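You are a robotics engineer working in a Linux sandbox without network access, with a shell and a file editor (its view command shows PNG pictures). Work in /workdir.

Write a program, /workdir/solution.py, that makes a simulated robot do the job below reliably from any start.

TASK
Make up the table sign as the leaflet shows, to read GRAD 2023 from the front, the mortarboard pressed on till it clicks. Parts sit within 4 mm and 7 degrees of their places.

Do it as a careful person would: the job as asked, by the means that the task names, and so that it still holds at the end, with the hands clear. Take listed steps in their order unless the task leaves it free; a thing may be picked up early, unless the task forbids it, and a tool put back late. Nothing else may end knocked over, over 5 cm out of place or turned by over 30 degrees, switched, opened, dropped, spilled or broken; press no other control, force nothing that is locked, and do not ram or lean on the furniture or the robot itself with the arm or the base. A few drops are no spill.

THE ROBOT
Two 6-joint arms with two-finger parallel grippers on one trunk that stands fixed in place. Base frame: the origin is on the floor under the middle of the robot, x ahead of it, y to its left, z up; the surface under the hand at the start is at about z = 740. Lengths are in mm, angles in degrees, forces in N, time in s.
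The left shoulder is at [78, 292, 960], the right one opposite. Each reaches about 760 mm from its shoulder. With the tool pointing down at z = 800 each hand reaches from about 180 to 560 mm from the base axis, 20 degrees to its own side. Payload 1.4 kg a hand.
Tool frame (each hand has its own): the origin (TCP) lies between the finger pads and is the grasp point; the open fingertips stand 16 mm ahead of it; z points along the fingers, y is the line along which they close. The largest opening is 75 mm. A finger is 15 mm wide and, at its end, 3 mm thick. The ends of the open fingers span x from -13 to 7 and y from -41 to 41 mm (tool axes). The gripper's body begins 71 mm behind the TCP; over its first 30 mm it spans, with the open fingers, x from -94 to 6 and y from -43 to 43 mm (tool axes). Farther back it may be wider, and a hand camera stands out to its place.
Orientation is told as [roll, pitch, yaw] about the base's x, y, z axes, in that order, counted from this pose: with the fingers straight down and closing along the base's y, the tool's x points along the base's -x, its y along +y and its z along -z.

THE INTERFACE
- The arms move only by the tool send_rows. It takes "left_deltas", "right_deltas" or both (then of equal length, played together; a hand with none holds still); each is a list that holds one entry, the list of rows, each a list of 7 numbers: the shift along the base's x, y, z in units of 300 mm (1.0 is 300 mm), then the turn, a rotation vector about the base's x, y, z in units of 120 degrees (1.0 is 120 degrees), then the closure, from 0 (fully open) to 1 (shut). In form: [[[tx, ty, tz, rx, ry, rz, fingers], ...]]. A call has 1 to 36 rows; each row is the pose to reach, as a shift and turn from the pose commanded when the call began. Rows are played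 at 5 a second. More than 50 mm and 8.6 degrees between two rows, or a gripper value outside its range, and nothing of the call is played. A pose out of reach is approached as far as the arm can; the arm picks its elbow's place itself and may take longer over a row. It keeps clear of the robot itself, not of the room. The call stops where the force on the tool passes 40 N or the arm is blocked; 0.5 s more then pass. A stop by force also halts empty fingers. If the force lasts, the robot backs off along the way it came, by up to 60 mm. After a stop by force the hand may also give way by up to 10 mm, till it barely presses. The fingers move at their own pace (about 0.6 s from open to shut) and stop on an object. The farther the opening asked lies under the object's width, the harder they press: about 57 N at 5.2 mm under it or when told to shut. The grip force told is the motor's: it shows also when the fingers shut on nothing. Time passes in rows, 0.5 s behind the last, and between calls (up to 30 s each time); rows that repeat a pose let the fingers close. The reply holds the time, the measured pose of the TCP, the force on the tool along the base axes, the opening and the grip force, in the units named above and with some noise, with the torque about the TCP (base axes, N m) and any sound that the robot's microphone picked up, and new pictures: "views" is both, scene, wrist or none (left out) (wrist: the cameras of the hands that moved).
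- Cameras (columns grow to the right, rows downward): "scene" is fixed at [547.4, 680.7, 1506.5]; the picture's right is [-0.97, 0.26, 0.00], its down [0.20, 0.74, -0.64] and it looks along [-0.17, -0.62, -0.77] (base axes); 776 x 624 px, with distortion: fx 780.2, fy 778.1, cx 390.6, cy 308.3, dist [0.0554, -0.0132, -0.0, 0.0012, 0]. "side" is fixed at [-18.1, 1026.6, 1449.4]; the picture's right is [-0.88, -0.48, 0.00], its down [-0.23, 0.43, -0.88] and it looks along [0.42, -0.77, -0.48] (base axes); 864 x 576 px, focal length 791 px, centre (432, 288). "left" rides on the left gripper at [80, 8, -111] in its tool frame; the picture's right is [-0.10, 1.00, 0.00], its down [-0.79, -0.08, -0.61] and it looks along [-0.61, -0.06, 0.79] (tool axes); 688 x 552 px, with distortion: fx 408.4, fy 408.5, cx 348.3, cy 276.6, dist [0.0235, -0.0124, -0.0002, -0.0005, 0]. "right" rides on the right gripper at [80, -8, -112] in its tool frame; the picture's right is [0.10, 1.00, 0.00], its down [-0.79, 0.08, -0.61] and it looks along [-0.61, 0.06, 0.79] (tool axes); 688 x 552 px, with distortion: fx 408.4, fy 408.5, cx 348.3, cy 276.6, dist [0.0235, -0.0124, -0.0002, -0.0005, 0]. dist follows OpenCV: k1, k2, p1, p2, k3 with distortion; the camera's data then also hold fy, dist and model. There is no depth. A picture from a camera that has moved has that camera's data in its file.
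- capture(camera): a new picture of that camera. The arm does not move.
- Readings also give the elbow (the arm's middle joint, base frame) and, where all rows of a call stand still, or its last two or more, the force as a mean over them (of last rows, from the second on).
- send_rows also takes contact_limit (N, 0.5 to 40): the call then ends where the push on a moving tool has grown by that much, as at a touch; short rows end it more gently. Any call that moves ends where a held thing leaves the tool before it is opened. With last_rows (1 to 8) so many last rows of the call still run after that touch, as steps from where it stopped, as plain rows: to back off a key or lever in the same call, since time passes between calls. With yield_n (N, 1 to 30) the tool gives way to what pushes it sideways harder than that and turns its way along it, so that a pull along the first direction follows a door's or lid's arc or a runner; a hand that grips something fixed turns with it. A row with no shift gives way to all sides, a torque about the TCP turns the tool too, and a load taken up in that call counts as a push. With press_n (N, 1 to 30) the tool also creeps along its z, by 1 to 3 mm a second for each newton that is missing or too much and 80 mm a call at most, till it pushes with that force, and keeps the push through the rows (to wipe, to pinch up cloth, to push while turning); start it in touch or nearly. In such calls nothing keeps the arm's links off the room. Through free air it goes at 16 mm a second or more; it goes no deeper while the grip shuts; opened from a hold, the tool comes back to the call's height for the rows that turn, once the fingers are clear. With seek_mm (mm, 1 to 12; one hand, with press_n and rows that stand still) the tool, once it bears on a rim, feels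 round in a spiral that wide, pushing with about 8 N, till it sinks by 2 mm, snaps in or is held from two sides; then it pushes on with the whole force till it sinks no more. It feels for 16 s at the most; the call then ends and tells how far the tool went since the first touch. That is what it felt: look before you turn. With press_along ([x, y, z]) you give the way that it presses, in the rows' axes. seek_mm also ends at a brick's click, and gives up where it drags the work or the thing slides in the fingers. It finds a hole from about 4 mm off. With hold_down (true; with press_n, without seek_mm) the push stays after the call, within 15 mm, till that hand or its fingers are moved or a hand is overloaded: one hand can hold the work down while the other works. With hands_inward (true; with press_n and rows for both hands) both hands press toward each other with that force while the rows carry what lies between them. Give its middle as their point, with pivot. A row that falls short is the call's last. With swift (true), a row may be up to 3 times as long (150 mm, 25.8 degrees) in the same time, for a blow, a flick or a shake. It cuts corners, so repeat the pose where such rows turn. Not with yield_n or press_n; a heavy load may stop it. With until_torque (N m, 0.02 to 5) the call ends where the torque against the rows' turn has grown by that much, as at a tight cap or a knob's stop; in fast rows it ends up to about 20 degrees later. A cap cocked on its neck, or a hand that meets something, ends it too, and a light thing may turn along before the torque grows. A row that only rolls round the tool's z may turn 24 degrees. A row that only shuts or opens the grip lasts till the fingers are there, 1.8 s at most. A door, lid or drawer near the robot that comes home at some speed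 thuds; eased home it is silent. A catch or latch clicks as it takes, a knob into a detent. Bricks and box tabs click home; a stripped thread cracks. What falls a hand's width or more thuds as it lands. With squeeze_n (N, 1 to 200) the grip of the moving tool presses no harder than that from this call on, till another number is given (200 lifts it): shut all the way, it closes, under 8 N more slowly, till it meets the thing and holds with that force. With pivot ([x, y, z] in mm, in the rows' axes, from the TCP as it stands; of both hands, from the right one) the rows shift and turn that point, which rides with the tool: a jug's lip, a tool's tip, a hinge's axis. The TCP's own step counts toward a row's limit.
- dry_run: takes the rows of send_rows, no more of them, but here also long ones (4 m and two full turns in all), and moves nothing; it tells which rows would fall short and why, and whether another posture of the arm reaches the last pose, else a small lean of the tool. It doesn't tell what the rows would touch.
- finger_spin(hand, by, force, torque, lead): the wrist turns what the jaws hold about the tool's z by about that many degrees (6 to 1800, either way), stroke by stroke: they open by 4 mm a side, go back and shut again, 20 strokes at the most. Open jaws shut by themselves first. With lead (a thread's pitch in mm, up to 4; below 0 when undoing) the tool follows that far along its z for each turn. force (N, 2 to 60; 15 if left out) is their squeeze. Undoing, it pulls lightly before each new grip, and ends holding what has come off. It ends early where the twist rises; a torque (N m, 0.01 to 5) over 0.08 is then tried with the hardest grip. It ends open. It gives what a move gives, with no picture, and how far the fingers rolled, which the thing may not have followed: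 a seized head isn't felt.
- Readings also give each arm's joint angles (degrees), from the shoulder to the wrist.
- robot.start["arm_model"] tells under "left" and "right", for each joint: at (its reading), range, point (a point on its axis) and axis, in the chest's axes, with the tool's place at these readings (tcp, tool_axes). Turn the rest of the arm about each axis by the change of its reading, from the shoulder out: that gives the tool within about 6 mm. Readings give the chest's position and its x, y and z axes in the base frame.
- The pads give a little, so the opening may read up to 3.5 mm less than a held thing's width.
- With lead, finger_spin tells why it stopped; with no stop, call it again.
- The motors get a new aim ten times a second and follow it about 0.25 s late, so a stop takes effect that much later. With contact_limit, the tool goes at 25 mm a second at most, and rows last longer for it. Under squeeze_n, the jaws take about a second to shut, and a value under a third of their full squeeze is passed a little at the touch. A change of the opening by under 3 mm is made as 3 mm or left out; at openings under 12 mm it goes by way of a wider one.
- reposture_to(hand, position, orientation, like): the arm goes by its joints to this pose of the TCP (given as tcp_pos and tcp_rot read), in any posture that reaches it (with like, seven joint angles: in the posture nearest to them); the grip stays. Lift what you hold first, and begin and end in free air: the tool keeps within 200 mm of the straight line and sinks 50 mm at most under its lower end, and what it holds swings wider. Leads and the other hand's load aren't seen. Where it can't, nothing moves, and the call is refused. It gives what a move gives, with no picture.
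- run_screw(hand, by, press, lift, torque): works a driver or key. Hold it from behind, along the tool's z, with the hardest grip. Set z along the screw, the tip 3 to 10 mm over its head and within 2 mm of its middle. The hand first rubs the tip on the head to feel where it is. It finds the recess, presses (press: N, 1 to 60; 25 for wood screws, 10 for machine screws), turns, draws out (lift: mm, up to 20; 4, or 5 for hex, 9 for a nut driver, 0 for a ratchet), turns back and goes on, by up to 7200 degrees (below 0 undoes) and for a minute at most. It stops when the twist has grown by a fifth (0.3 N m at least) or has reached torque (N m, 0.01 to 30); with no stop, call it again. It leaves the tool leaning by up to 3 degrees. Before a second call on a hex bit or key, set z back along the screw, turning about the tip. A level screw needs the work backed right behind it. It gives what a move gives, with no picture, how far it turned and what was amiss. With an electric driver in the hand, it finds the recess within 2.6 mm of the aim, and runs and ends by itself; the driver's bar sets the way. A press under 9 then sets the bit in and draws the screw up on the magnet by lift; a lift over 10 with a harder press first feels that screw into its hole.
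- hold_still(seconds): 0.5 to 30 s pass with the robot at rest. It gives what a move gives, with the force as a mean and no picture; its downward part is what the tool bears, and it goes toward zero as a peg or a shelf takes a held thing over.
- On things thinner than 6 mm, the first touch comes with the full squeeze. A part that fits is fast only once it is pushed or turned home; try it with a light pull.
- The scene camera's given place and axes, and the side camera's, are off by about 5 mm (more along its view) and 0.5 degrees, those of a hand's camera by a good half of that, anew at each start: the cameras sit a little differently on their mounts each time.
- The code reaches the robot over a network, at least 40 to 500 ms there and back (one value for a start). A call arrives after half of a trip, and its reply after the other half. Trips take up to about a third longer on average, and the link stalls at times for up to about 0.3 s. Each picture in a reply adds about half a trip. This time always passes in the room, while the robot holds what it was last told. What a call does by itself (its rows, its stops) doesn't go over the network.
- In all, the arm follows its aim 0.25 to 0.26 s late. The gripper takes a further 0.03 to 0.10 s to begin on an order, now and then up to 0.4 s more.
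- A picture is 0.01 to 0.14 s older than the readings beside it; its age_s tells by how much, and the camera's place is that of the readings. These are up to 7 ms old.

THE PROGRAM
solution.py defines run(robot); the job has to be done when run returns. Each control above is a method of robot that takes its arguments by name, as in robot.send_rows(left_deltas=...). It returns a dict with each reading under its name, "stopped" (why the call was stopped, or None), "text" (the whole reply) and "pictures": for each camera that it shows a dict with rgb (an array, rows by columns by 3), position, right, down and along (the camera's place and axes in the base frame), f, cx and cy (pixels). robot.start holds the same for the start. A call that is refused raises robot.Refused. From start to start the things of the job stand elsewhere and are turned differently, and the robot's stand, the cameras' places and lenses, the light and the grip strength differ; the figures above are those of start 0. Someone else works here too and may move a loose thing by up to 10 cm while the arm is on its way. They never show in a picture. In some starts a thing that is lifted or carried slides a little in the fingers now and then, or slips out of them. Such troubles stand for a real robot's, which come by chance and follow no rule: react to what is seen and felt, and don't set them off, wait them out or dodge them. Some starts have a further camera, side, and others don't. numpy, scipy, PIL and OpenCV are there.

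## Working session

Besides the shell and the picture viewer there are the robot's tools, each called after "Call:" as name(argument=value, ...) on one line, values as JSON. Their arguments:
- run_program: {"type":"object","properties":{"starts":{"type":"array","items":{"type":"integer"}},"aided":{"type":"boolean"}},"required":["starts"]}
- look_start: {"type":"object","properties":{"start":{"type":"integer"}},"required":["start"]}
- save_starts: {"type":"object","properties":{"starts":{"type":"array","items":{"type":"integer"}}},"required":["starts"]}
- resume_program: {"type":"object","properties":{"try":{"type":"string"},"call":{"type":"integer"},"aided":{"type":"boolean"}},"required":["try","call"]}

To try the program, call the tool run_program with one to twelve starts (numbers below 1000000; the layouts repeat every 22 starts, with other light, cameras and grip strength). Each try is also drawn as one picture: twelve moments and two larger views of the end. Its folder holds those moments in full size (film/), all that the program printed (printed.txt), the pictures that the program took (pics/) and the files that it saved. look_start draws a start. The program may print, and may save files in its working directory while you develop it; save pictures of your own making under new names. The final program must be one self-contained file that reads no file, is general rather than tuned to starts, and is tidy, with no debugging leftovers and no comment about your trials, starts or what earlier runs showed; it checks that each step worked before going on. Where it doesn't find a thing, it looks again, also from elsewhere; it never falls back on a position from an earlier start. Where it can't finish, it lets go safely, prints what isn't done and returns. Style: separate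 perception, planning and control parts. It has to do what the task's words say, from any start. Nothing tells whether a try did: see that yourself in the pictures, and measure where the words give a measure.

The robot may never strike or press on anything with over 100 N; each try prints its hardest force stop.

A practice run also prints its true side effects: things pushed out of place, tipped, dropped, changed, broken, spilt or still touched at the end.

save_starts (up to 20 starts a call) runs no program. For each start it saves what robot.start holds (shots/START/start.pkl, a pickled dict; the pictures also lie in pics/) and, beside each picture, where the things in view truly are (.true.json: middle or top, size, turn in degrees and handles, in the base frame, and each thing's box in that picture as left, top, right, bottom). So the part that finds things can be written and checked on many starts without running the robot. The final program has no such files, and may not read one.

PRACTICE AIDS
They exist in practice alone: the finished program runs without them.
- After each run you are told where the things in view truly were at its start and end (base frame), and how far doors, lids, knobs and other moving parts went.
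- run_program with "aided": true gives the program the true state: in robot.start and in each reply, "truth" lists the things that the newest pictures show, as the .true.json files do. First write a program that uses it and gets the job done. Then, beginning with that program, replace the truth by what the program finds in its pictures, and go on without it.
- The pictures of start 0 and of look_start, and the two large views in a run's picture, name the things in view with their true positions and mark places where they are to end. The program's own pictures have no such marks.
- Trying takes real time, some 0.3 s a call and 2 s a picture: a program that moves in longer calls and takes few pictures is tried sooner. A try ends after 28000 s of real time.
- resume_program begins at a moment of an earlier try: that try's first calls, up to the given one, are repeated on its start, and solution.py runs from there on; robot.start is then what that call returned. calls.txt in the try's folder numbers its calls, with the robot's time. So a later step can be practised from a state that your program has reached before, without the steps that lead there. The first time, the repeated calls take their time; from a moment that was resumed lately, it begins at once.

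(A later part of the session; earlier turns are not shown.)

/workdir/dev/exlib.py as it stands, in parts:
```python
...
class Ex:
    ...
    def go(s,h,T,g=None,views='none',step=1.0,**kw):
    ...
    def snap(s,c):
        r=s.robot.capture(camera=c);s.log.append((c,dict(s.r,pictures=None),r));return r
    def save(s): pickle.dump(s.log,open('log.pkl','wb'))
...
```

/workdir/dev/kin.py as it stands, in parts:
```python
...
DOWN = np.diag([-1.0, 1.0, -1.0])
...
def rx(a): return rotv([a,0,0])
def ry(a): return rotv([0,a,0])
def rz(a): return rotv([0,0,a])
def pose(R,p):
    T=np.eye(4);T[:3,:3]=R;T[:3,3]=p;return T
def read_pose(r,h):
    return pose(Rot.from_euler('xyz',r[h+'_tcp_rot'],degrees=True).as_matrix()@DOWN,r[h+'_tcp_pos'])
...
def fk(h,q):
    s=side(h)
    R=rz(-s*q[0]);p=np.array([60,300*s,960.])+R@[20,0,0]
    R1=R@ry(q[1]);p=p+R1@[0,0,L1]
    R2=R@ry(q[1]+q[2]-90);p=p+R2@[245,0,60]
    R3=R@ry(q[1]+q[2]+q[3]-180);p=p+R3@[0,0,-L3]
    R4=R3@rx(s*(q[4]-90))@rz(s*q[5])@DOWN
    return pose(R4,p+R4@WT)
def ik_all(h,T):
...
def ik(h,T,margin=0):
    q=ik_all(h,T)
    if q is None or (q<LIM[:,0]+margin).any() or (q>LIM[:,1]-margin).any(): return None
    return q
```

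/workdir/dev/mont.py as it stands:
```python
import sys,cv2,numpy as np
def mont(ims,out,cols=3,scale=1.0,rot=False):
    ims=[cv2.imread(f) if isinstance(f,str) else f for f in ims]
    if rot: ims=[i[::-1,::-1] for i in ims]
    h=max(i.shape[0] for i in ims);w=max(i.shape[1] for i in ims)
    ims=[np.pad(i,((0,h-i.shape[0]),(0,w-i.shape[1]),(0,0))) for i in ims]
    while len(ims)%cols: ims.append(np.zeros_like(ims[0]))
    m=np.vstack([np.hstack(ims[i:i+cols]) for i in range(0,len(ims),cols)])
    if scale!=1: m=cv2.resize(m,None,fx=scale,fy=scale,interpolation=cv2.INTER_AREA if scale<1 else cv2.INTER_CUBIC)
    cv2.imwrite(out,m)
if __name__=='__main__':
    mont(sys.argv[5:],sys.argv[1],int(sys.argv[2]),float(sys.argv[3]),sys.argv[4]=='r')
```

```bash
cd /workdir/runs/005_start0; python3 - <<'E'
import pickle,glob
L=pickle.load(open('log.pkl','rb'))
fs=sorted(f for f in glob.glob('pics/*.png') if not f.startswith('pics/000'))
for (c,r,p),f in zip(L,fs):
    t=[x for x in p['truth'] if 'plinth' in x['name']] if isinstance(p['truth'],list) else p['truth']
    print(f,r[c+'_tcp_pos'],r[c+'_tcp_rot'],r['left_width'],[ (x['centre'],x['yaw']) for x in t])
E
cd pics; python3 /workdir/dev/mont.py /workdir/dev/m.png 4 0.7 r $(ls *.png | grep -v ^000 | sed -n '1,2p;9,10p;17,19p;20,22p;24p;26p')
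```

```text
pics/002_left.png [590.4, 204.6, 835.7] [0.0, -20.4, -0.1] 74.9 [([477.0, 122.0, 779.0], -10.0)]
pics/005_left.png [590.3, 210.7, 812.2] [1.0, -20.3, -29.9] 74.9 [([477.0, 122.0, 779.0], -10.0)]
pics/007_left.png [611.4, 309.6, 817.3] [-1.2, -28.4, -0.4] 74.9 [([477.0, 122.0, 779.0], -10.0)]
pics/009_left.png [620.1, 317.6, 822.0] [0.9, -31.0, -29.7] 74.9 [([477.0, 122.0, 779.0], -10.0)]
pics/012_left.png [466.8, 315.2, 817.6] [-0.8, 0.4, -0.3] 74.9 [([477.0, 122.0, 779.0], -10.0)]
pics/014_left.png [450.7, 304.6, 811.7] [-0.4, 0.3, -29.3] 74.9 [([477.0, 122.0, 779.0], -10.0)]
pics/017_left.png [498.7, 232.5, 832.9] [0.1, -1.2, -0.6] 74.9 [([477.0, 122.0, 779.0], -10.0)]
pics/019_left.png [493.9, 227.7, 813.8] [1.7, -1.1, -28.7] 74.9 [([477.0, 122.0, 779.0], -10.0)]
pics/023_right.png [385.1, -301.1, 829.6] [0.0, -0.8, 0.2] 74.9 [([477.0, 122.0, 779.0], -10.0)]
pics/025_right.png [367.7, -291.9, 806.3] [0.2, 0.9, 29.3] 74.9 [([477.0, 122.0, 779.0], -10.0)]
pics/028_right.png [659.8, -336.0, 835.6] [-0.8, -30.7, 0.8] 74.9 [([477.0, 122.0, 779.0], -10.0)]
pics/029_right.png [659.8, -336.0, 835.6] [-0.8, -30.7, 0.8] 74.9 [([477.0, 122.0, 779.0], -10.0)]
pics/031_right.png [559.2, -224.3, 817.8] [0.3, -18.6, 0.1] 74.9 [([477.0, 122.0, 779.0], -10.0)]
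pics/033_right.png [570.9, -221.2, 824.6] [-0.4, -11.4, 29.4] 74.9 [([477.0, 122.0, 779.0], -10.0)]
pics/036_right.png [570.6, -154.3, 816.8] [0.4, -18.1, 0.4] 74.9 [([477.0, 122.0, 779.0], -10.0)]
pics/038_right.png [570.5, -154.8, 813.7] [0.0, -20.1, 29.6] 74.9 [([477.0, 122.0, 779.0], -10.0)]
pics/041_right.png [532.5, -76.6, 840.7] [0.5, -11.6, 0.5] 74.9 [([477.0, 122.0, 779.0], -10.0)]
pics/043_right.png [518.2, -75.6, 802.5] [-0.8, -8.7, 29.3] 74.9 [([477.0, 122.0, 779.0], -10.0)]
pics/047_right.png [490.6, -20.9, 858.4] [-0.3, -10.5, 59.3] 74.9 [([477.0, 122.0, 779.0], -10.0)]
pics/048_right.png [490.6, -20.9, 858.4] [-0.3, -10.5, 59.3] 74.9 [([477.0, 122.0, 779.0], -10.0)]
pics/053_right.png [379.7, -111.8, 1012.8] [1.2, -49.6, 88.4] 74.9 [([477.0, 122.0, 779.0], -10.0)]
pics/054_left.png [357.5, 98.8, 1001.6] [-0.8, -0.2, -0.5] 74.9 [([477.0, 122.0, 779.0], -10.0)]
pics/056_right.png [379.7, -111.9, 1012.8] [1.2, -49.6, 88.4] 15.6 [([477.0, 122.0, 779.0], -10.0)]
pics/057_left.png [359.7, 99.6, 999.4] [-0.2, -0.1, 0.2] 15.6 [([477.0, 122.0, 779.0], -10.0)]
pics/058_right.png [379.7, -111.9, 1012.8] [1.2, -49.6, 88.4] 15.6 [([477.0, 122.0, 779.0], -10.0)]
pics/060_left.png [359.7, 99.6, 999.4] [-0.2, -0.1, 0.2] 15.6 [([477.0, 122.0, 779.0], -10.0)]
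pics/061_right.png [379.7, -111.9, 1012.8] [1.2, -49.6, 88.4] 15.6 [([477.0, 122.0, 779.0], -10.0)]
pics/062_left.png [359.7, 99.6, 999.4] [-0.2, -0.1, 0.2] 15.6 [([477.0, 122.0, 779.0], -10.0)]
pics/063_right.png [379.7, -111.9, 1012.8] [1.2, -49.6, 88.4] 15.6 [([477.0, 122.0, 779.0], -10.0)]
pics/064_left.png [359.7, 99.6, 999.4] [-0.2, -0.1, 0.2] 15.6 [([477.0, 122.0, 779.0], -10.0)]
pics/065_left.png [359.7, 99.6, 999.4] [-0.2, -0.1, 0.2] 15.6 [([477.0, 122.0, 779.0], -10.0)]
pics/066_left.png [359.7, 99.6, 999.4] [-0.2, -0.1, 0.2] 15.6 [([477.0, 122.0, 779.0], -10.0)]
pics/069_left.png [359.8, 99.5, 999.5] [-0.2, -0.1, 0.2] 15.6 [([477.0, 122.0, 779.0], -10.0)]
```

View /workdir/dev/m.png

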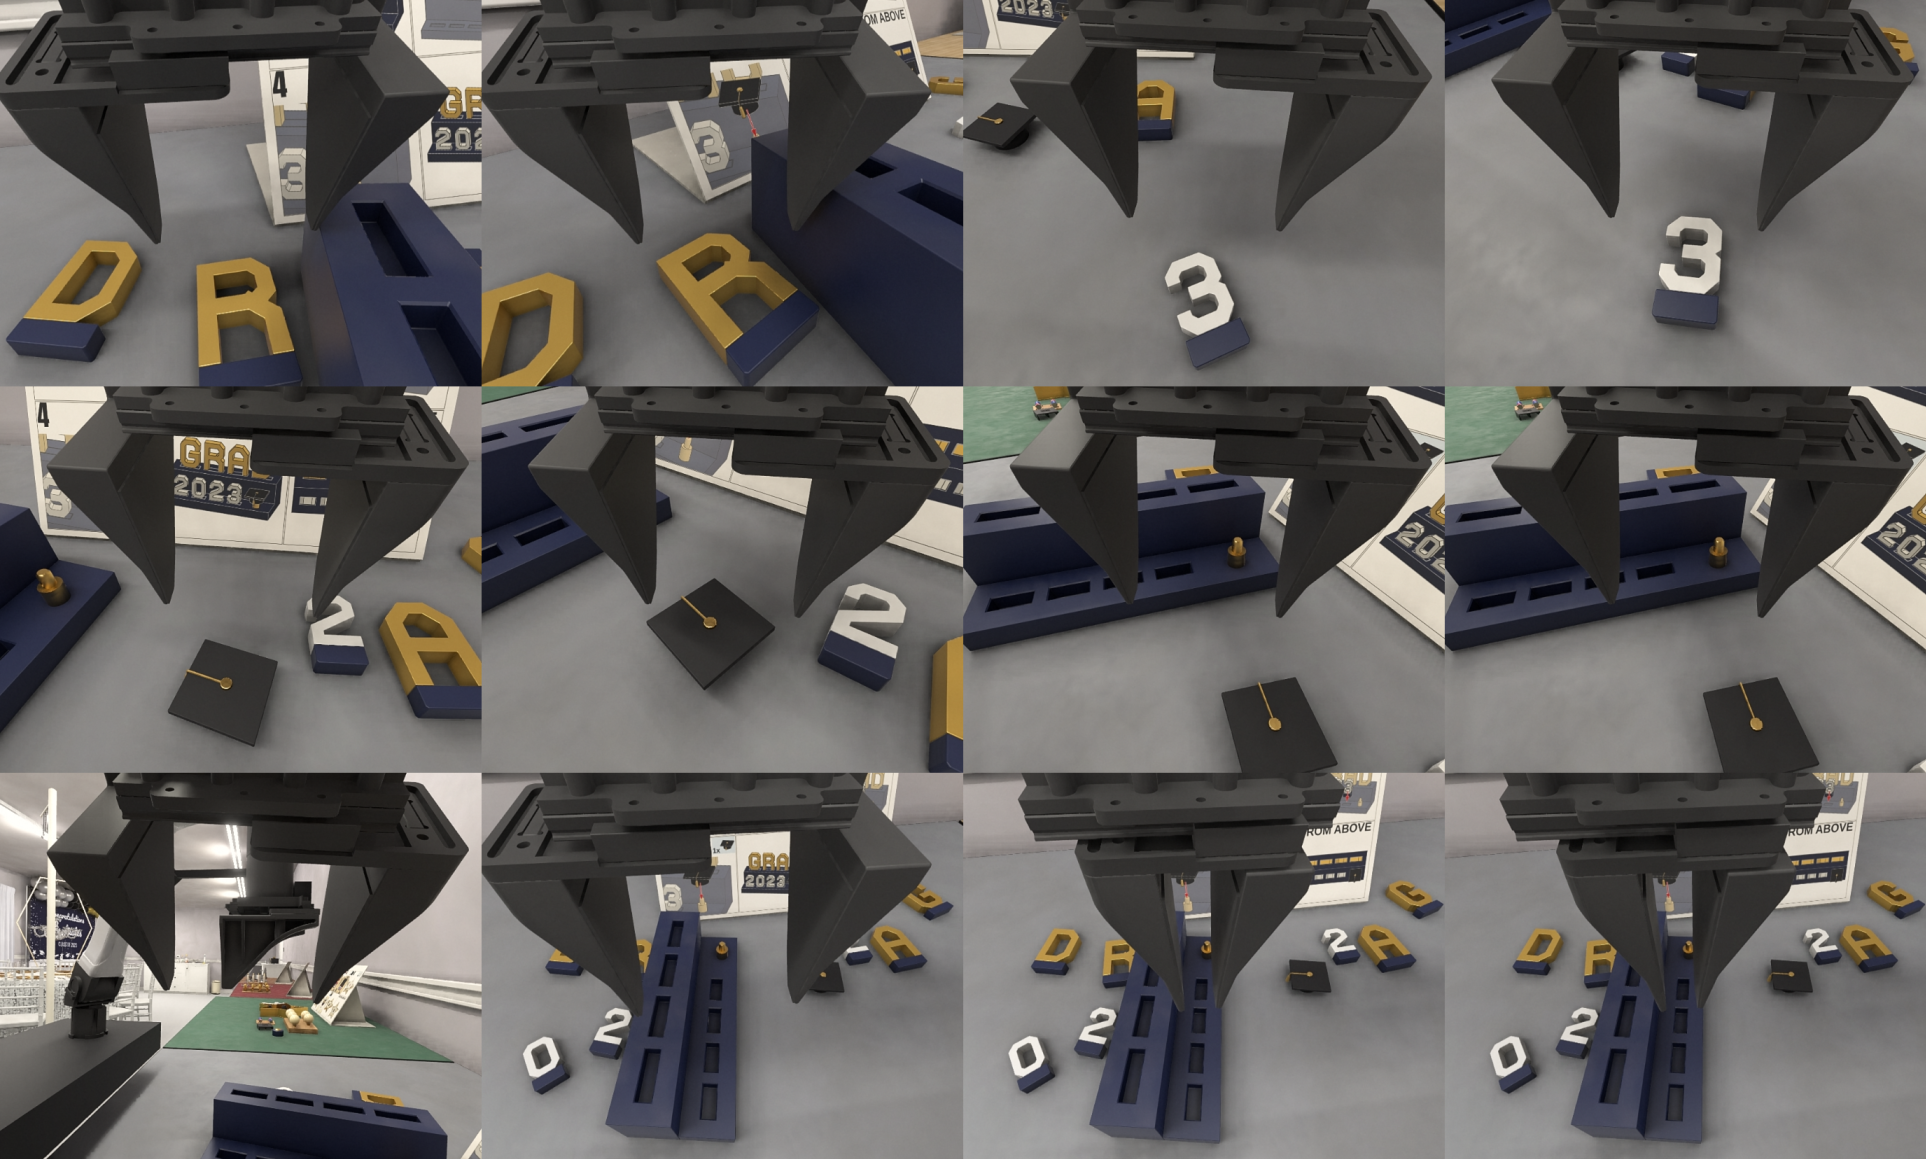

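```bash
cd /workdir/runs/005_start0/pics; python3 - <<'E'
import cv2,numpy as np,sys
sys.path.insert(0,'/workdir/dev')
from mont import mont
def crop(f,x,y,w=220,h=220,s=3,r=True):
    im=cv2.imread(f)
    if r: im=im[::-1,::-1]
    im=im[y:y+h,x:x+w]
    im=(255*(im/255.)**0.5).astype(np.uint8)
    return cv2.resize(im,None,fx=s,fy=s,interpolation=cv2.INTER_CUBIC)
mont([crop('056_right.png',245,100),crop('/workdir/shots/0/pics/000_side.png',430,60,r=False),crop('/workdir/shots/20/pics/000_scene.png',80,120,r=False)],'/workdir/dev/m.png',3)
E
cd /workdir; cat > dev/t3.py <<'E'
import sys
sys.path.insert(0,'dev')
from kin import *
np.set_printoptions(precision=0,suppress=True)
def tool(p,yaw=0,pitch=0,roll=0): return pose(rz(yaw)@ry(-pitch)@rx(roll)@DOWN,p)
for z,name,ys in ((880,'letter',(100,33,-33,-100)),(803,'num',(100,55,8,-39))):
  for y in ys:
    out=[]
    for pitch in (0,10,20,30,40):
        xs=[x for x in range(200,700,10) if all((q:=ik('left',tool([x,y,z+dz],-90,pitch),4)) is not None and q[2]>28 for dz in (0,35))]
        out.append((pitch,min(xs),max(xs)) if xs else None)
    print(name,y,out)
E
python3 dev/t3.py
```

```text
letter 100 [(0, 200, 470), (10, 200, 500), (20, 200, 520), (30, 200, 540), (40, 200, 550)]
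letter 33 [(0, 200, 420), (10, 200, 460), (20, 200, 490), (30, 200, 520), (40, 200, 540)]
letter -33 [(0, 200, 350), (10, 200, 410), (20, 200, 450), (30, 200, 490), (40, 200, 510)]
letter -100 [(0, 200, 230), (10, 200, 340), (20, 200, 390), (30, 200, 440), (40, 200, 480)]
num 100 [(0, 200, 510), (10, 200, 530), (20, 200, 550), (30, 200, 560), (40, 200, 580)]
num 55 [(0, 200, 490), (10, 200, 510), (20, 200, 530), (30, 200, 550), (40, 200, 570)]
num 8 [(0, 200, 450), (10, 200, 480), (20, 200, 510), (30, 200, 530), (40, 200, 550)]
num -39 [(0, 200, 400), (10, 200, 440), (20, 200, 480), (30, 200, 510), (40, 200, 540)]
```

View /workdir/dev/m.png

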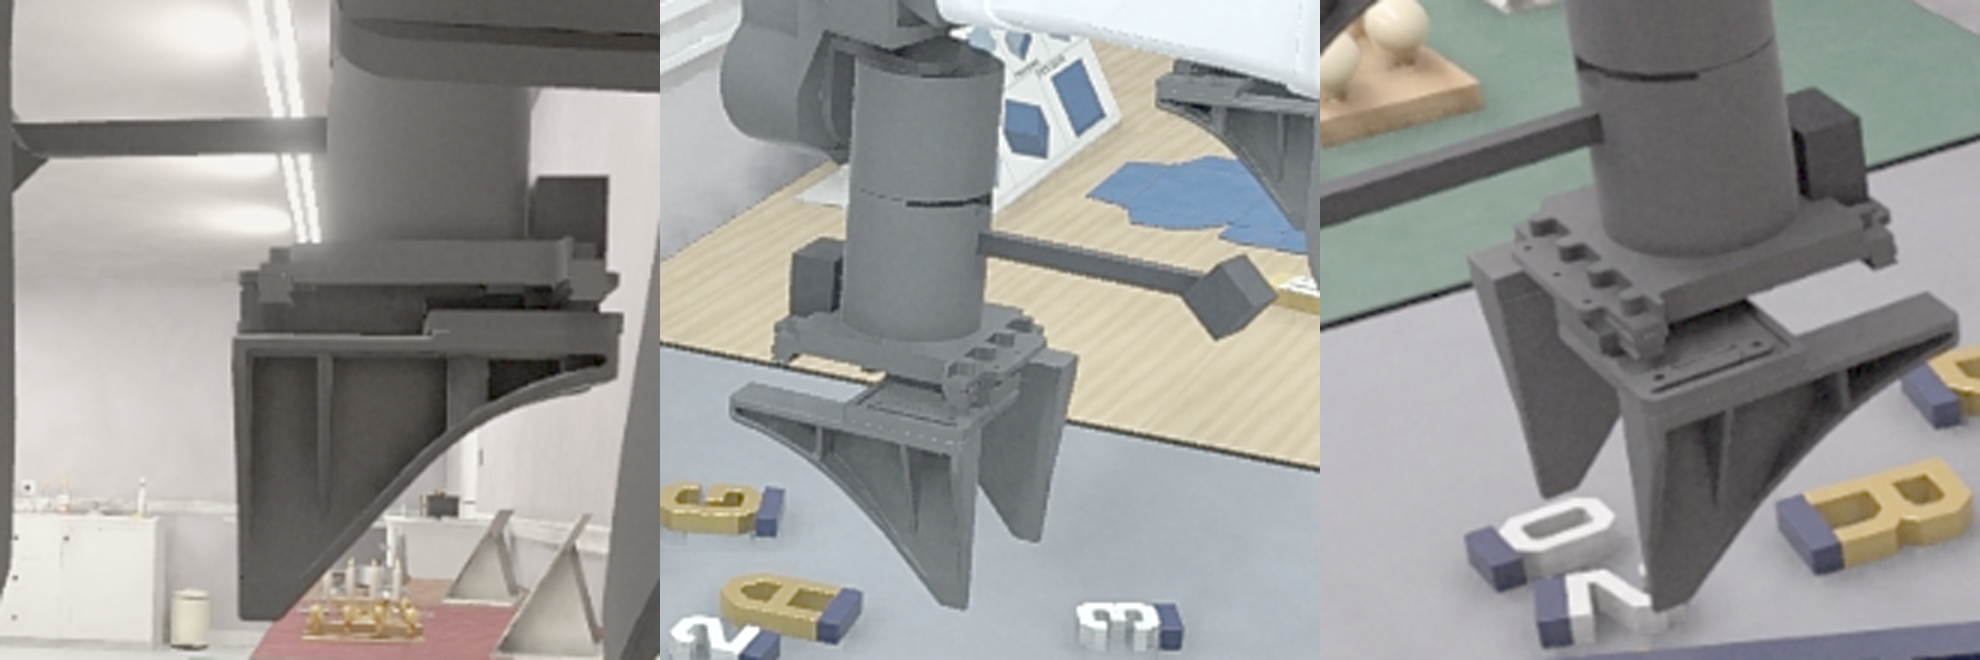

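```bash
cd /workdir; cat > dev/explore.py <<'E'
def run(robot):
    e=Ex(robot)
    h='right'
    out=[]
    T=tool([400,-200,900],20,20)
    e.go(h,T)
    eul=Rot.from_matrix(T[:3,:3]@DOWN).as_euler('xyz',degrees=True)
    e.r=robot.reposture_to(hand=h,position=[float(x) for x in T[:3,3]],orientation=[float(x) for x in eul]);print(e.r['text'])
    cmd=[T]
    def send(Ts,g=0,**kw):
        b=cmd[0];rows=[[float(x) for x in list((t[:3,3]-b[:3,3])/300)+list(np.degrees(Rot.from_matrix(t[:3,:3]@b[:3,:3].T).as_rotvec())/120)+[g]] for t in Ts]
        e.r=robot.send_rows(**{h+'_deltas':[rows]},**kw);cmd[0]=Ts[-1]
        out.append((ik_all(h,Ts[-1]),dict(e.r,pictures=None)))
    q0=ik(h,T)
    for j in range(6):
        for d in (3,2.5,2,1.5,1,0,-1,-3,-2,-1,0):
            q=q0.copy();q[j]+=d
            send([fk(h,q)]*3)
    pat=np.array([1,1,1,1,1,1.])
    for amp in (2.5,2.5,-2.5,1.5):
        send([fk(h,q0+pat*amp*0.8**i*(-1)**i) for i in range(12) for k in range(2)]+[T]*3)
    pickle.dump(out,open('fric.pkl','wb'))
    print(robot.dry_run(right_deltas=[[[0.5,0,0,0,0,0,0],[1,0,0,0,0,0,0]]]))
    e.go(h,tool([440,-30,880],0,25));e.go(h,tool([440,-30,880],0,25));e.snap(h)
    e.go(h,tool([452,-31,845],0,25));e.snap(h)
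    e.go(h,tool([452,-31,808],0,25),step=0.3);e.snap(h)
    e.r=robot.send_rows(right_deltas=[[[0,0,0,0,0,0,1]]*5]);e.g[h]=1;print(e.r['text'])
    e.go(h,tool([452,-31,860],0,25),step=0.3);e.snap(h)
    e.r=robot.hold_still(seconds=1);print(e.r['text'])
    e.go(h,tool([380,0,860],70,25),step=0.5);e.snap(h)
    e.go(h,tool([380,0,810],70,25),step=0.3);e.snap(h)
    e.r=robot.send_rows(right_deltas=[[[0,0,0,0,0,0,0]]*5]);e.g[h]=0
    e.go(h,tool([380,-20,900],70,25),step=0.5);e.snap(h)
    e.save()
E
cat dev/kin.py dev/exlib.py dev/explore.py > solution.py
```

```text
(no output)
```

Call:
run_program(starts=[1], aided=true)

```text
start 1: the program crashed; ended at 85 s after 69 calls; force stops 0; side effects: none; picture: runs/006_start1/film.png
truly, at the start (base frame, mm): sign plinth middle [450.0, -1.0, 779.0], turned 180.0 degrees; g-shaped letter middle [576.0, -414.0, 748.0], turned -90.0 degrees; r-shaped letter middle [584.0, 134.0, 748.0], turned -79.0 degrees; a-shaped letter middle [624.0, -264.0, 748.0], turned -104.0 degrees; d-shaped letter middle [701.0, 173.0, 748.0], turned -101.0 degrees; two-shaped numeral middle [509.0, -206.0, 748.0], turned -89.0 degrees; zero-shaped numeral middle [480.0, 217.0, 748.0], turned -76.0 degrees; two-shaped numeral middle [583.0, 229.0, 748.0], turned -124.0 degrees; three-shaped numeral middle [380.0, -248.0, 748.0], turned -88.0 degrees; mortarboard middle [392.0, -150.0, 751.0], turned -138.0 degrees
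truly, at the end (base frame, mm): sign plinth middle [450.0, -1.0, 779.0], turned 180.0 degrees; g-shaped letter middle [576.0, -414.0, 748.0], turned -90.0 degrees; r-shaped letter middle [584.0, 134.0, 748.0], turned -79.0 degrees; a-shaped letter middle [624.0, -264.0, 748.0], turned -104.0 degrees; d-shaped letter middle [701.0, 173.0, 748.0], turned -101.0 degrees; two-shaped numeral middle [509.0, -206.0, 748.0], turned -89.0 degrees; zero-shaped numeral middle [480.0, 217.0, 748.0], turned -76.0 degrees; two-shaped numeral middle [583.0, 229.0, 748.0], turned -124.0 degrees; three-shaped numeral middle [380.0, -248.0, 748.0], turned -88.0 degrees; mortarboard middle [392.0, -150.0, 751.0], turned -138.0 degrees; leaflet middle [805.0, -150.0, 873.0], turned -89.0 degrees
right err [1.6 0.  4.8] [-0.1 -0.7  0.1] q [ 16.3  11.3 109.5  38.7  88.9  -3.7] F [-0.3, 0.2, 0.2] None 2.8
clock: 3.6
left_tcp_pos: [288.8, 167.7, 1022.4]
left_tcp_rot: [-0.6, -0.4, 0.0]
left_force: [0.4, 0.2, 0.3]
left_wrist_torque: [-0.04, -0.01, 0.03]
left_width: 75.0
left_gripper_force: 0.1
left_joint angles: [25.6, 6.9, 0.0, 87.5, 85.0, 89.6, 25.7]
left_elbow: [107.0, 277.9, 1222.0]
right_tcp_pos: [401.6, -200.0, 904.7]
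right_tcp_rot: [-0.3, -20.5, 20.2]
right_force: [-0.4, -0.3, 1.5]
right_wrist_torque: [-0.01, 0.02, 0.0]
right_width: 75.0
right_gripper_force: 0.2
right_joint angles: [16.3, 11.3, 0.0, 109.5, 38.7, 88.9, -3.7]
right_elbow: [129.1, -279.9, 1218.9]
chest position: [0.1, 0.0, 960.1]
chest axes: [[1.0, 0.0, 0.0], [0.0, 1.0, 0.0], [0.0, 0.0, 1.0]]
Traceback (most recent call last):
  File "solution.py", line 98, in run
    send([fk(h,q0+pat*amp*0.8**i*(-1)**i) for i in range(12) for k in range(2)]+[T]*3)
    ~~~~^^^^^^^^^^^^^^^^^^^^^^^^^^^^^^^^^^^^^^^^^^^^^^^^^^^^^^^^^^^^^^^^^^^^^^^^^^^^^^
  File "solution.py", line 89, in send
    e.r=robot.send_rows(**{h+'_deltas':[rows]},**kw);cmd[0]=Ts[-1]
        ~~~~~~~~~~~~~~~^^^^^^^^^^^^^^^^^^^^^^^^^^^^^
Refused: row 3 steps farther than a row can; nothing moved
```

```bash
cd /workdir; sed -i 's/for amp in (2.5,2.5,-2.5,1.5):/for amp in (1.6,1.6,-1.6,1.2):/; s/pat=np.array(\[1,1,1,1,1,1.\])/pat=np.array([0.8,0.8,-0.8,1,1,1.])/' dev/explore.py; cat dev/kin.py dev/exlib.py dev/explore.py > solution.py
```

```text
(no output)
```

Call:
run_program(starts=[1], aided=true)

```text
start 1: the program ran to its end; ended at 135 s after 91 calls; force stops 0; side effects: none; picture: runs/007_start1/film.png
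truly, at the start (base frame, mm): sign plinth middle [450.0, -1.0, 779.0], turned 180.0 degrees; g-shaped letter middle [576.0, -414.0, 748.0], turned -90.0 degrees; r-shaped letter middle [584.0, 134.0, 748.0], turned -79.0 degrees; a-shaped letter middle [624.0, -264.0, 748.0], turned -104.0 degrees; d-shaped letter middle [701.0, 173.0, 748.0], turned -101.0 degrees; two-shaped numeral middle [509.0, -206.0, 748.0], turned -89.0 degrees; zero-shaped numeral middle [480.0, 217.0, 748.0], turned -76.0 degrees; two-shaped numeral middle [583.0, 229.0, 748.0], turned -124.0 degrees; three-shaped numeral middle [380.0, -248.0, 748.0], turned -88.0 degrees; mortarboard middle [392.0, -150.0, 751.0], turned -138.0 degrees
truly, at the end (base frame, mm): sign plinth middle [344.0, 3.0, 779.0], turned -109.0 degrees; g-shaped letter middle [576.0, -414.0, 748.0], turned -90.0 degrees; r-shaped letter middle [584.0, 134.0, 748.0], turned -79.0 degrees; a-shaped letter middle [624.0, -264.0, 748.0], turned -104.0 degrees; d-shaped letter middle [701.0, 173.0, 748.0], turned -101.0 degrees; two-shaped numeral middle [509.0, -206.0, 748.0], turned -89.0 degrees; zero-shaped numeral middle [480.0, 217.0, 748.0], turned -76.0 degrees; two-shaped numeral middle [583.0, 229.0, 748.0], turned -124.0 degrees; three-shaped numeral middle [380.0, -248.0, 748.0], turned -88.0 degrees; mortarboard middle [411.0, -156.0, 751.0], turned -157.0 degrees; leaflet middle [805.0, -150.0, 873.0], turned -89.0 degrees
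 'pictures': {}}
right err [0.7 0.  4.2] [ 0.4 -0.4  0.4] q [ 37.6  34.2  82.4  42.5 104.7  34.5] F [-1.9, -2.3, 0.1] None 111.0
right err [-0.1 -0.3 -0.7] [-0.2  0.1  0.2] q [ 37.7  34.9  82.1  42.8 105.   34.8] F [-2.6, -2.4, -1.3] None 112.0
right err [0.7 3.9 5.2] [ 0.3 -0.6 -0.4] q [ 37.1  38.8  82.8  37.4 105.   34.7] F [-0.3, 0.6, 1.2] None 113.5
right err [ 1.  -1.2 -0.3] [-0.  -0.1 -0.1] q [ 36.5  42.1  87.4  29.9 104.7  33.9] F [0.3, -0.4, 1.0] None 115.5
clock: 117.5
left_tcp_pos: [288.8, 167.6, 1022.5]
left_tcp_rot: [-0.6, -0.4, 0.0]
left_force: [0.8, -0.1, 0.1]
left_mean force: [0.09, 0.1, -0.07]
left_wrist_torque: [-0.01, -0.03, 0.01]
left_width: 75.0
left_gripper_force: 0.1
left_joint angles: [25.7, 6.9, 0.0, 87.5, 85.0, 89.6, 25.7]
left_elbow: [107.0, 277.9, 1222.0]
right_tcp_pos: [452.7, -31.3, 807.1]
right_tcp_rot: [0.3, -25.0, -0.5]
right_force: [-1.3, -0.3, 1.4]
right_mean force: [-1.56, -0.94, 1.15]
right_wrist_torque: [0.12, -0.02, -0.04]
right_width: 60.2
right_gripper_force: 59.4
right_joint angles: [36.5, 42.3, 0.0, 87.3, 29.8, 104.5, 34.3]
right_elbow: [219.0, -182.1, 1155.1]
right joints allow a turn about the tool's z of: [80.0, -160.0]
chest position: [0.1, 0.0, 960.1]
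chest axes: [[1.0, 0.0, 0.0], [0.0, 1.0, 0.0], [0.0, 0.0, 1.0]]
right err [-15.3 -11.7 -45.1] [-2.9  4.8 -0.5] q [ 36.4  42.1  84.7  38.4 104.2  34.5] F [-0.9, -1.0, -12.2] None 119.7
clock: 121.5
left_tcp_pos: [288.8, 167.6, 1022.5]
left_tcp_rot: [-0.6, -0.4, 0.0]
left_force: [-0.5, 0.5, 0.1]
left_mean force: [-0.02, 0.1, 0.08]
left_wrist_torque: [-0.01, 0.02, 0.0]
left_width: 75.0
left_gripper_force: 0.0
left_joint angles: [25.7, 6.9, 0.0, 87.5, 85.0, 89.6, 25.7]
left_elbow: [107.0, 277.9, 1222.0]
right_tcp_pos: [436.6, -42.8, 815.0]
right_tcp_rot: [-3.1, -20.2, 0.7]
right_force: [-0.5, -0.3, -12.9]
right_mean force: [-0.8, -0.64, -11.92]
right_wrist_torque: [0.04, -0.24, -0.07]
right_width: 59.9
right_gripper_force: 58.0
right_joint angles: [36.4, 42.1, 0.0, 84.7, 38.4, 104.2, 34.4]
right_elbow: [218.0, -183.0, 1156.0]
chest position: [0.2, 0.0, 960.1]
chest axes: [[1.0, 0.0, -0.0002], [0.0, 1.0, 0.0], [0.0002, 0.0, 1.0]]
right err [  2.7 -11.8  -6.6] [-2.1  5.1 -0.2] q [ 39.1  33.   90.9  39.5  76.  -27.9] F [3.4, 2.9, -12.5] None 127.3
right err [-9.  -4.9  6.2] [-0.3  1.2  0.2] q [ 41.3  32.3 102.   24.5  77.7 -26.3] F [3.2, 2.0, -9.1] None 130.7
right err [-1.2  5.3  0. ] [0.8 0.3 0.4] q [ 39.4  24.2  94.1  39.5  76.6 -28.2] F [-0.9, 0.2, -1.6] None 135.1
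```

```bash
cd /workdir; python3 - <<'E'
import pickle,sys
sys.path.insert(0,'dev')
from kin import *
np.set_printoptions(precision=2,suppress=True,linewidth=200)
L=pickle.load(open('runs/007_start1/fric.pkl','rb'))
h='right'
for i,(qc,r) in enumerate(L):
    q=ik_all(h,read_pose(r,h))
    j=i//11
    if i<66:
        if i%11==0: print('joint',j,end=' ')
        print(f'{qc[j]-L[10][0][j]:.1f}:{q[j]-L[10][0][j]:.2f}',end='  ')
        if i%11==10: print('\n     all',q-qc,r['right_mean force'] if 'right_mean force' in r else r['right_force'],r['clock'])
    else: print(q-qc,r['right_force'],r['clock'])
E
grep -n "text" runs/007_start1/printed.txt | cut -c1-900
```

```text
joint 0 3.0:2.85  2.5:2.55  2.0:2.26  1.5:1.80  1.0:1.20  0.0:0.19  -1.0:-0.72  -3.0:-2.65  -2.0:-2.23  -1.0:-1.04  0.0:-0.10  
     all [-0.1  -0.27  0.06  0.1   0.13  0.1 ] [-0.64, -0.4, -0.31] 17.1
joint 1 3.0:2.54  2.5:2.52  2.0:2.52  1.5:2.18  1.0:1.99  0.0:0.51  -1.0:0.00  -3.0:-2.44  -2.0:-2.37  -1.0:-1.49  0.0:-0.37  
     all [-0.02 -0.37 -0.07  0.13  0.11  0.08] [-1.28, -0.09, 0.56] 30.6
joint 2 3.0:2.77  2.5:2.73  2.0:2.49  1.5:1.67  1.0:1.52  0.0:0.02  -1.0:-0.44  -3.0:-2.49  -2.0:-2.21  -1.0:-1.12  0.0:-0.10  
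     all [-0.09 -0.03 -0.1  -0.18  0.12  0.11] [1.82, 0.52, 0.57] 44.0
joint 3 3.0:2.57  2.5:2.69  2.0:2.24  1.5:2.01  1.0:1.41  0.0:0.61  -1.0:-0.57  -3.0:-2.98  -2.0:-2.18  -1.0:-1.33  0.0:-0.32  
     all [ 0.11 -0.    0.01 -0.32  0.22  0.11] [0.73, -0.04, 0.03] 57.5
joint 4 3.0:2.73  2.5:2.64  2.0:2.34  1.5:2.04  1.0:1.29  0.0:0.40  -1.0:-0.62  -3.0:-2.51  -2.0:-2.21  -1.0:-1.15  0.0:-0.24  
     all [ 0.09 -0.04  0.11 -0.06 -0.24  0.17] [-0.69, -0.18, -0.33] 70.9
joint 5 3.0:2.94  2.5:2.88  2.0:2.25  1.5:1.90  1.0:1.48  0.0:0.37  -1.0:-0.63  -3.0:-2.67  -2.0:-2.22  -1.0:-1.33  0.0:-0.24  
     all [ 0.04 -0.01  0.06 -0.04 -0.09 -0.24] [-0.44, -0.64, 0.13] 84.4
[ 0.07  0.03 -0.02 -0.01 -0.08  0.07] [1.5, 0.7, 1.1] 90.4
[ 0.05 -0.08  0.21 -0.23  0.01  0.05] [-0.1, 0.4, 0.8] 96.4
[ 0.12 -0.07  0.29 -0.03  0.12  0.02] [-1.5, -0.3, -0.7] 102.5
[ 0.03 -0.02  0.31 -0.08 -0.01  0.21] [-0.8, 0.6, -0.5] 108.5
21:{'stopped': None, 'text': "right hand would fall short: row 2 (row 2: the arm can't take that pose from this posture; short by 105.0 mm and 0.0 degrees; no clear posture reaches the last pose from here)", 'right hand would fall short': "row 2 (row 2: the arm can't take that pose from this posture; short by 105.0 mm and 0.0 degrees; no clear posture reaches the last pose from here)", 'truth': [{'name': 'sign plinth', 'centre': [450.0, -1.0, 779.0], 'size': [290.0, 120.0, 78.0], 'yaw': 180.0, 'tilt': 0, 'foot_top_z': [740.0, 818.0]}, {'name': 'g-shaped letter', 'centre': [576.0, -414.0, 748.0], 'size': [52.0, 16.0, 87.0], 'yaw': -90.0, 'tilt': 90, 'foot_top_z': [740.0, 756.0]}, {'name': 'r-shaped letter', 'centre': [584.0, 134.0, 748.0], 'size': [52.0, 16.0, 87.0], 'yaw': -79.0, 'tilt': 90, 'foot_top_z': [740.0, 756.0]}, {'name': 'a-shaped letter', 'centre': [624.0, -264.0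, 748.0], 'siz
```

View /workdir/runs/007_start1/film.png

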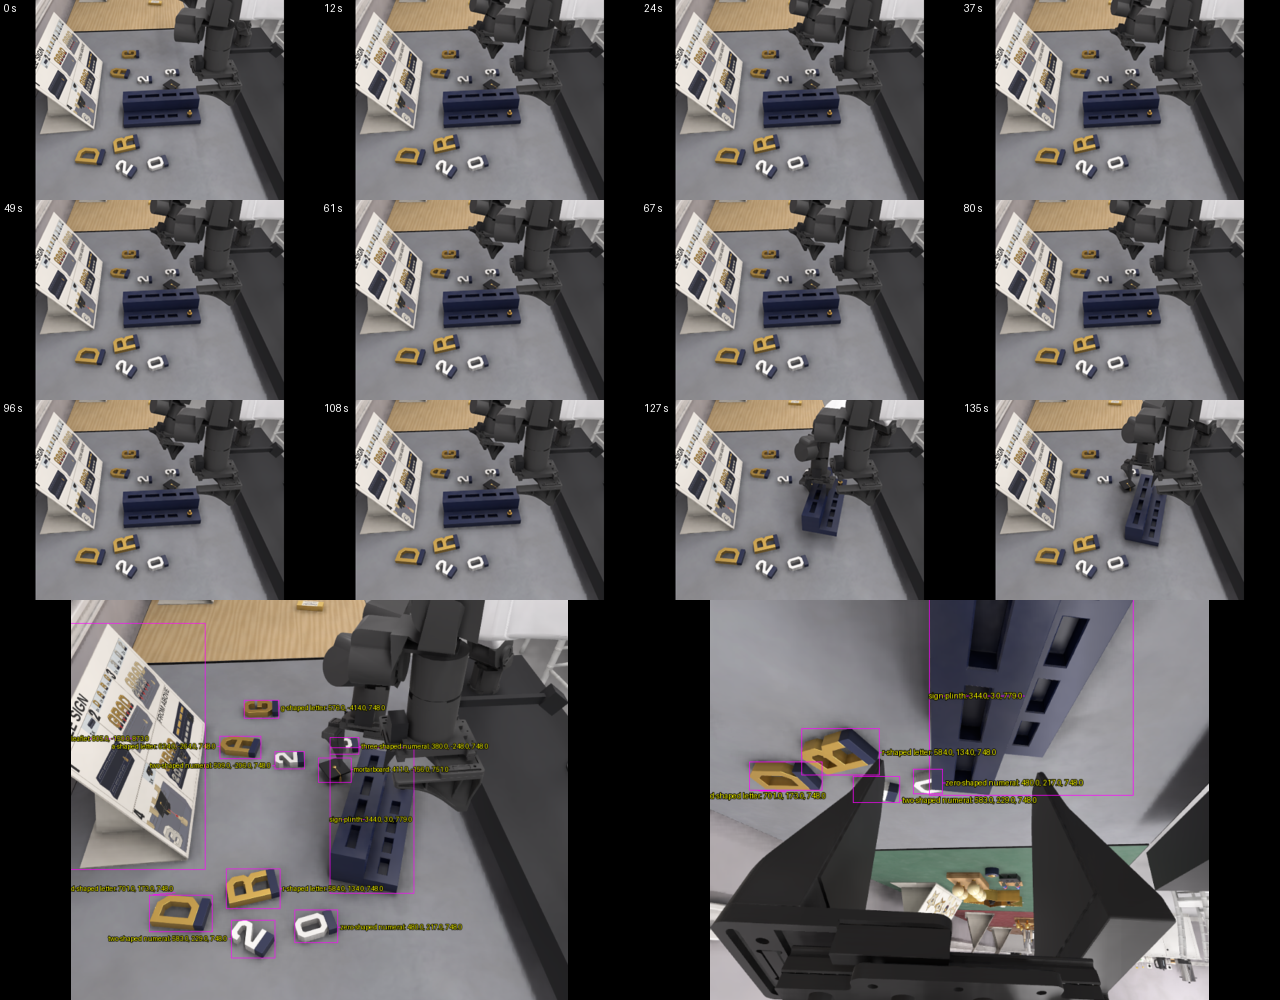

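```bash
cd /workdir; cat > dev/t4.py <<'E'
import sys,json,cv2
sys.path.insert(0,'dev')
from kin import *
from scipy.optimize import least_squares
np.set_printoptions(precision=1,suppress=True,linewidth=200)
j=json.load(open('runs/004_start0/pics/041_right.json'))
K=np.array([[j['f'],0,j['cx']],[0,j['fy'],j['cy']],[0,0,1]]);D=np.array(j['dist'],float)
px=np.array([(87,235),(24,274),(552,292),(575,460),(565,489),(530,370),(53,351)],float)
px=np.array([687,551])-px
C=pose(np.c_[j['right'],j['down'],j['along']],j['position'])
P=pose(rz(-13),[482,68,740])
T0=np.linalg.inv(C)@P
def pts(h,d): return np.array([(-145,60,78),(-145,d,78),(145,d,78),(145,-60,h),(145,-60,0),(145,d,h),(-145,d,h)],float)
def f(x): return (cv2.projectPoints(pts(*x[6:]),x[:3],x[3:6],K,D)[0][:,0]-px).ravel()
r=least_squares(f,np.r_[cv2.Rodrigues(T0[:3,:3])[0].ravel(),T0[:3,3],22,0]);print(r.x,r.fun)
T=pose(cv2.Rodrigues(r.x[:3])[0],r.x[3:6]);Ct=np.linalg.inv(T)
print('cam true',(P@Ct)[:3,3],C[:3,3],np.degrees(Rot.from_matrix((P@Ct)[:3,:3]@C[:3,:3].T).as_rotvec()))
im=cv2.imread('runs/004_start0/pics/041_right.png');im=(255*(im/255.)**0.5).astype(np.uint8)
out=[]
for z in (78,r.x[6]):
    X,Y=np.meshgrid(np.arange(-150,150,1/6),np.arange(65,-65,-1/6)[(slice(0,420) if z==78 else slice(360,780))])
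    u=cv2.projectPoints(np.c_[X.ravel(),Y.ravel(),np.full(X.size,z)],r.x[:3],r.x[3:6],K,D)[0].reshape(*X.shape,2).astype(np.float32)
    o=cv2.remap(im,u[...,0],u[...,1],cv2.INTER_CUBIC)
    for x in range(-150,150,10):
        cv2.line(o,((x+150)*6,0),((x+150)*6,15 if x%50 else 420),(0,255,0),1)
    for y in range(-60,70,10):
        yy=int((Y[0,0]-y)*6);cv2.line(o,(0,yy),(20,yy),(0,255,0),1);cv2.putText(o,str(y),(22,yy),0,0.5,(0,255,255))
    out.append(o)
cv2.imwrite('dev/m.png',np.vstack(out))
E
python3 dev/t4.py
```

```text
[  0.1  -2.7  -1.6  31.8 -73.6 260.6  23.4   0.4] [ 0.   1.3  0.4 -0.  -0.1  0.6 -1.8  1.6  1.5 -1.7  1.2 -0.7 -1.1 -1.1]
cam true [ 475.7 -130.4  926.9] [ 477.1 -115.8  931.2] [0.4 2.2 0.1]
```

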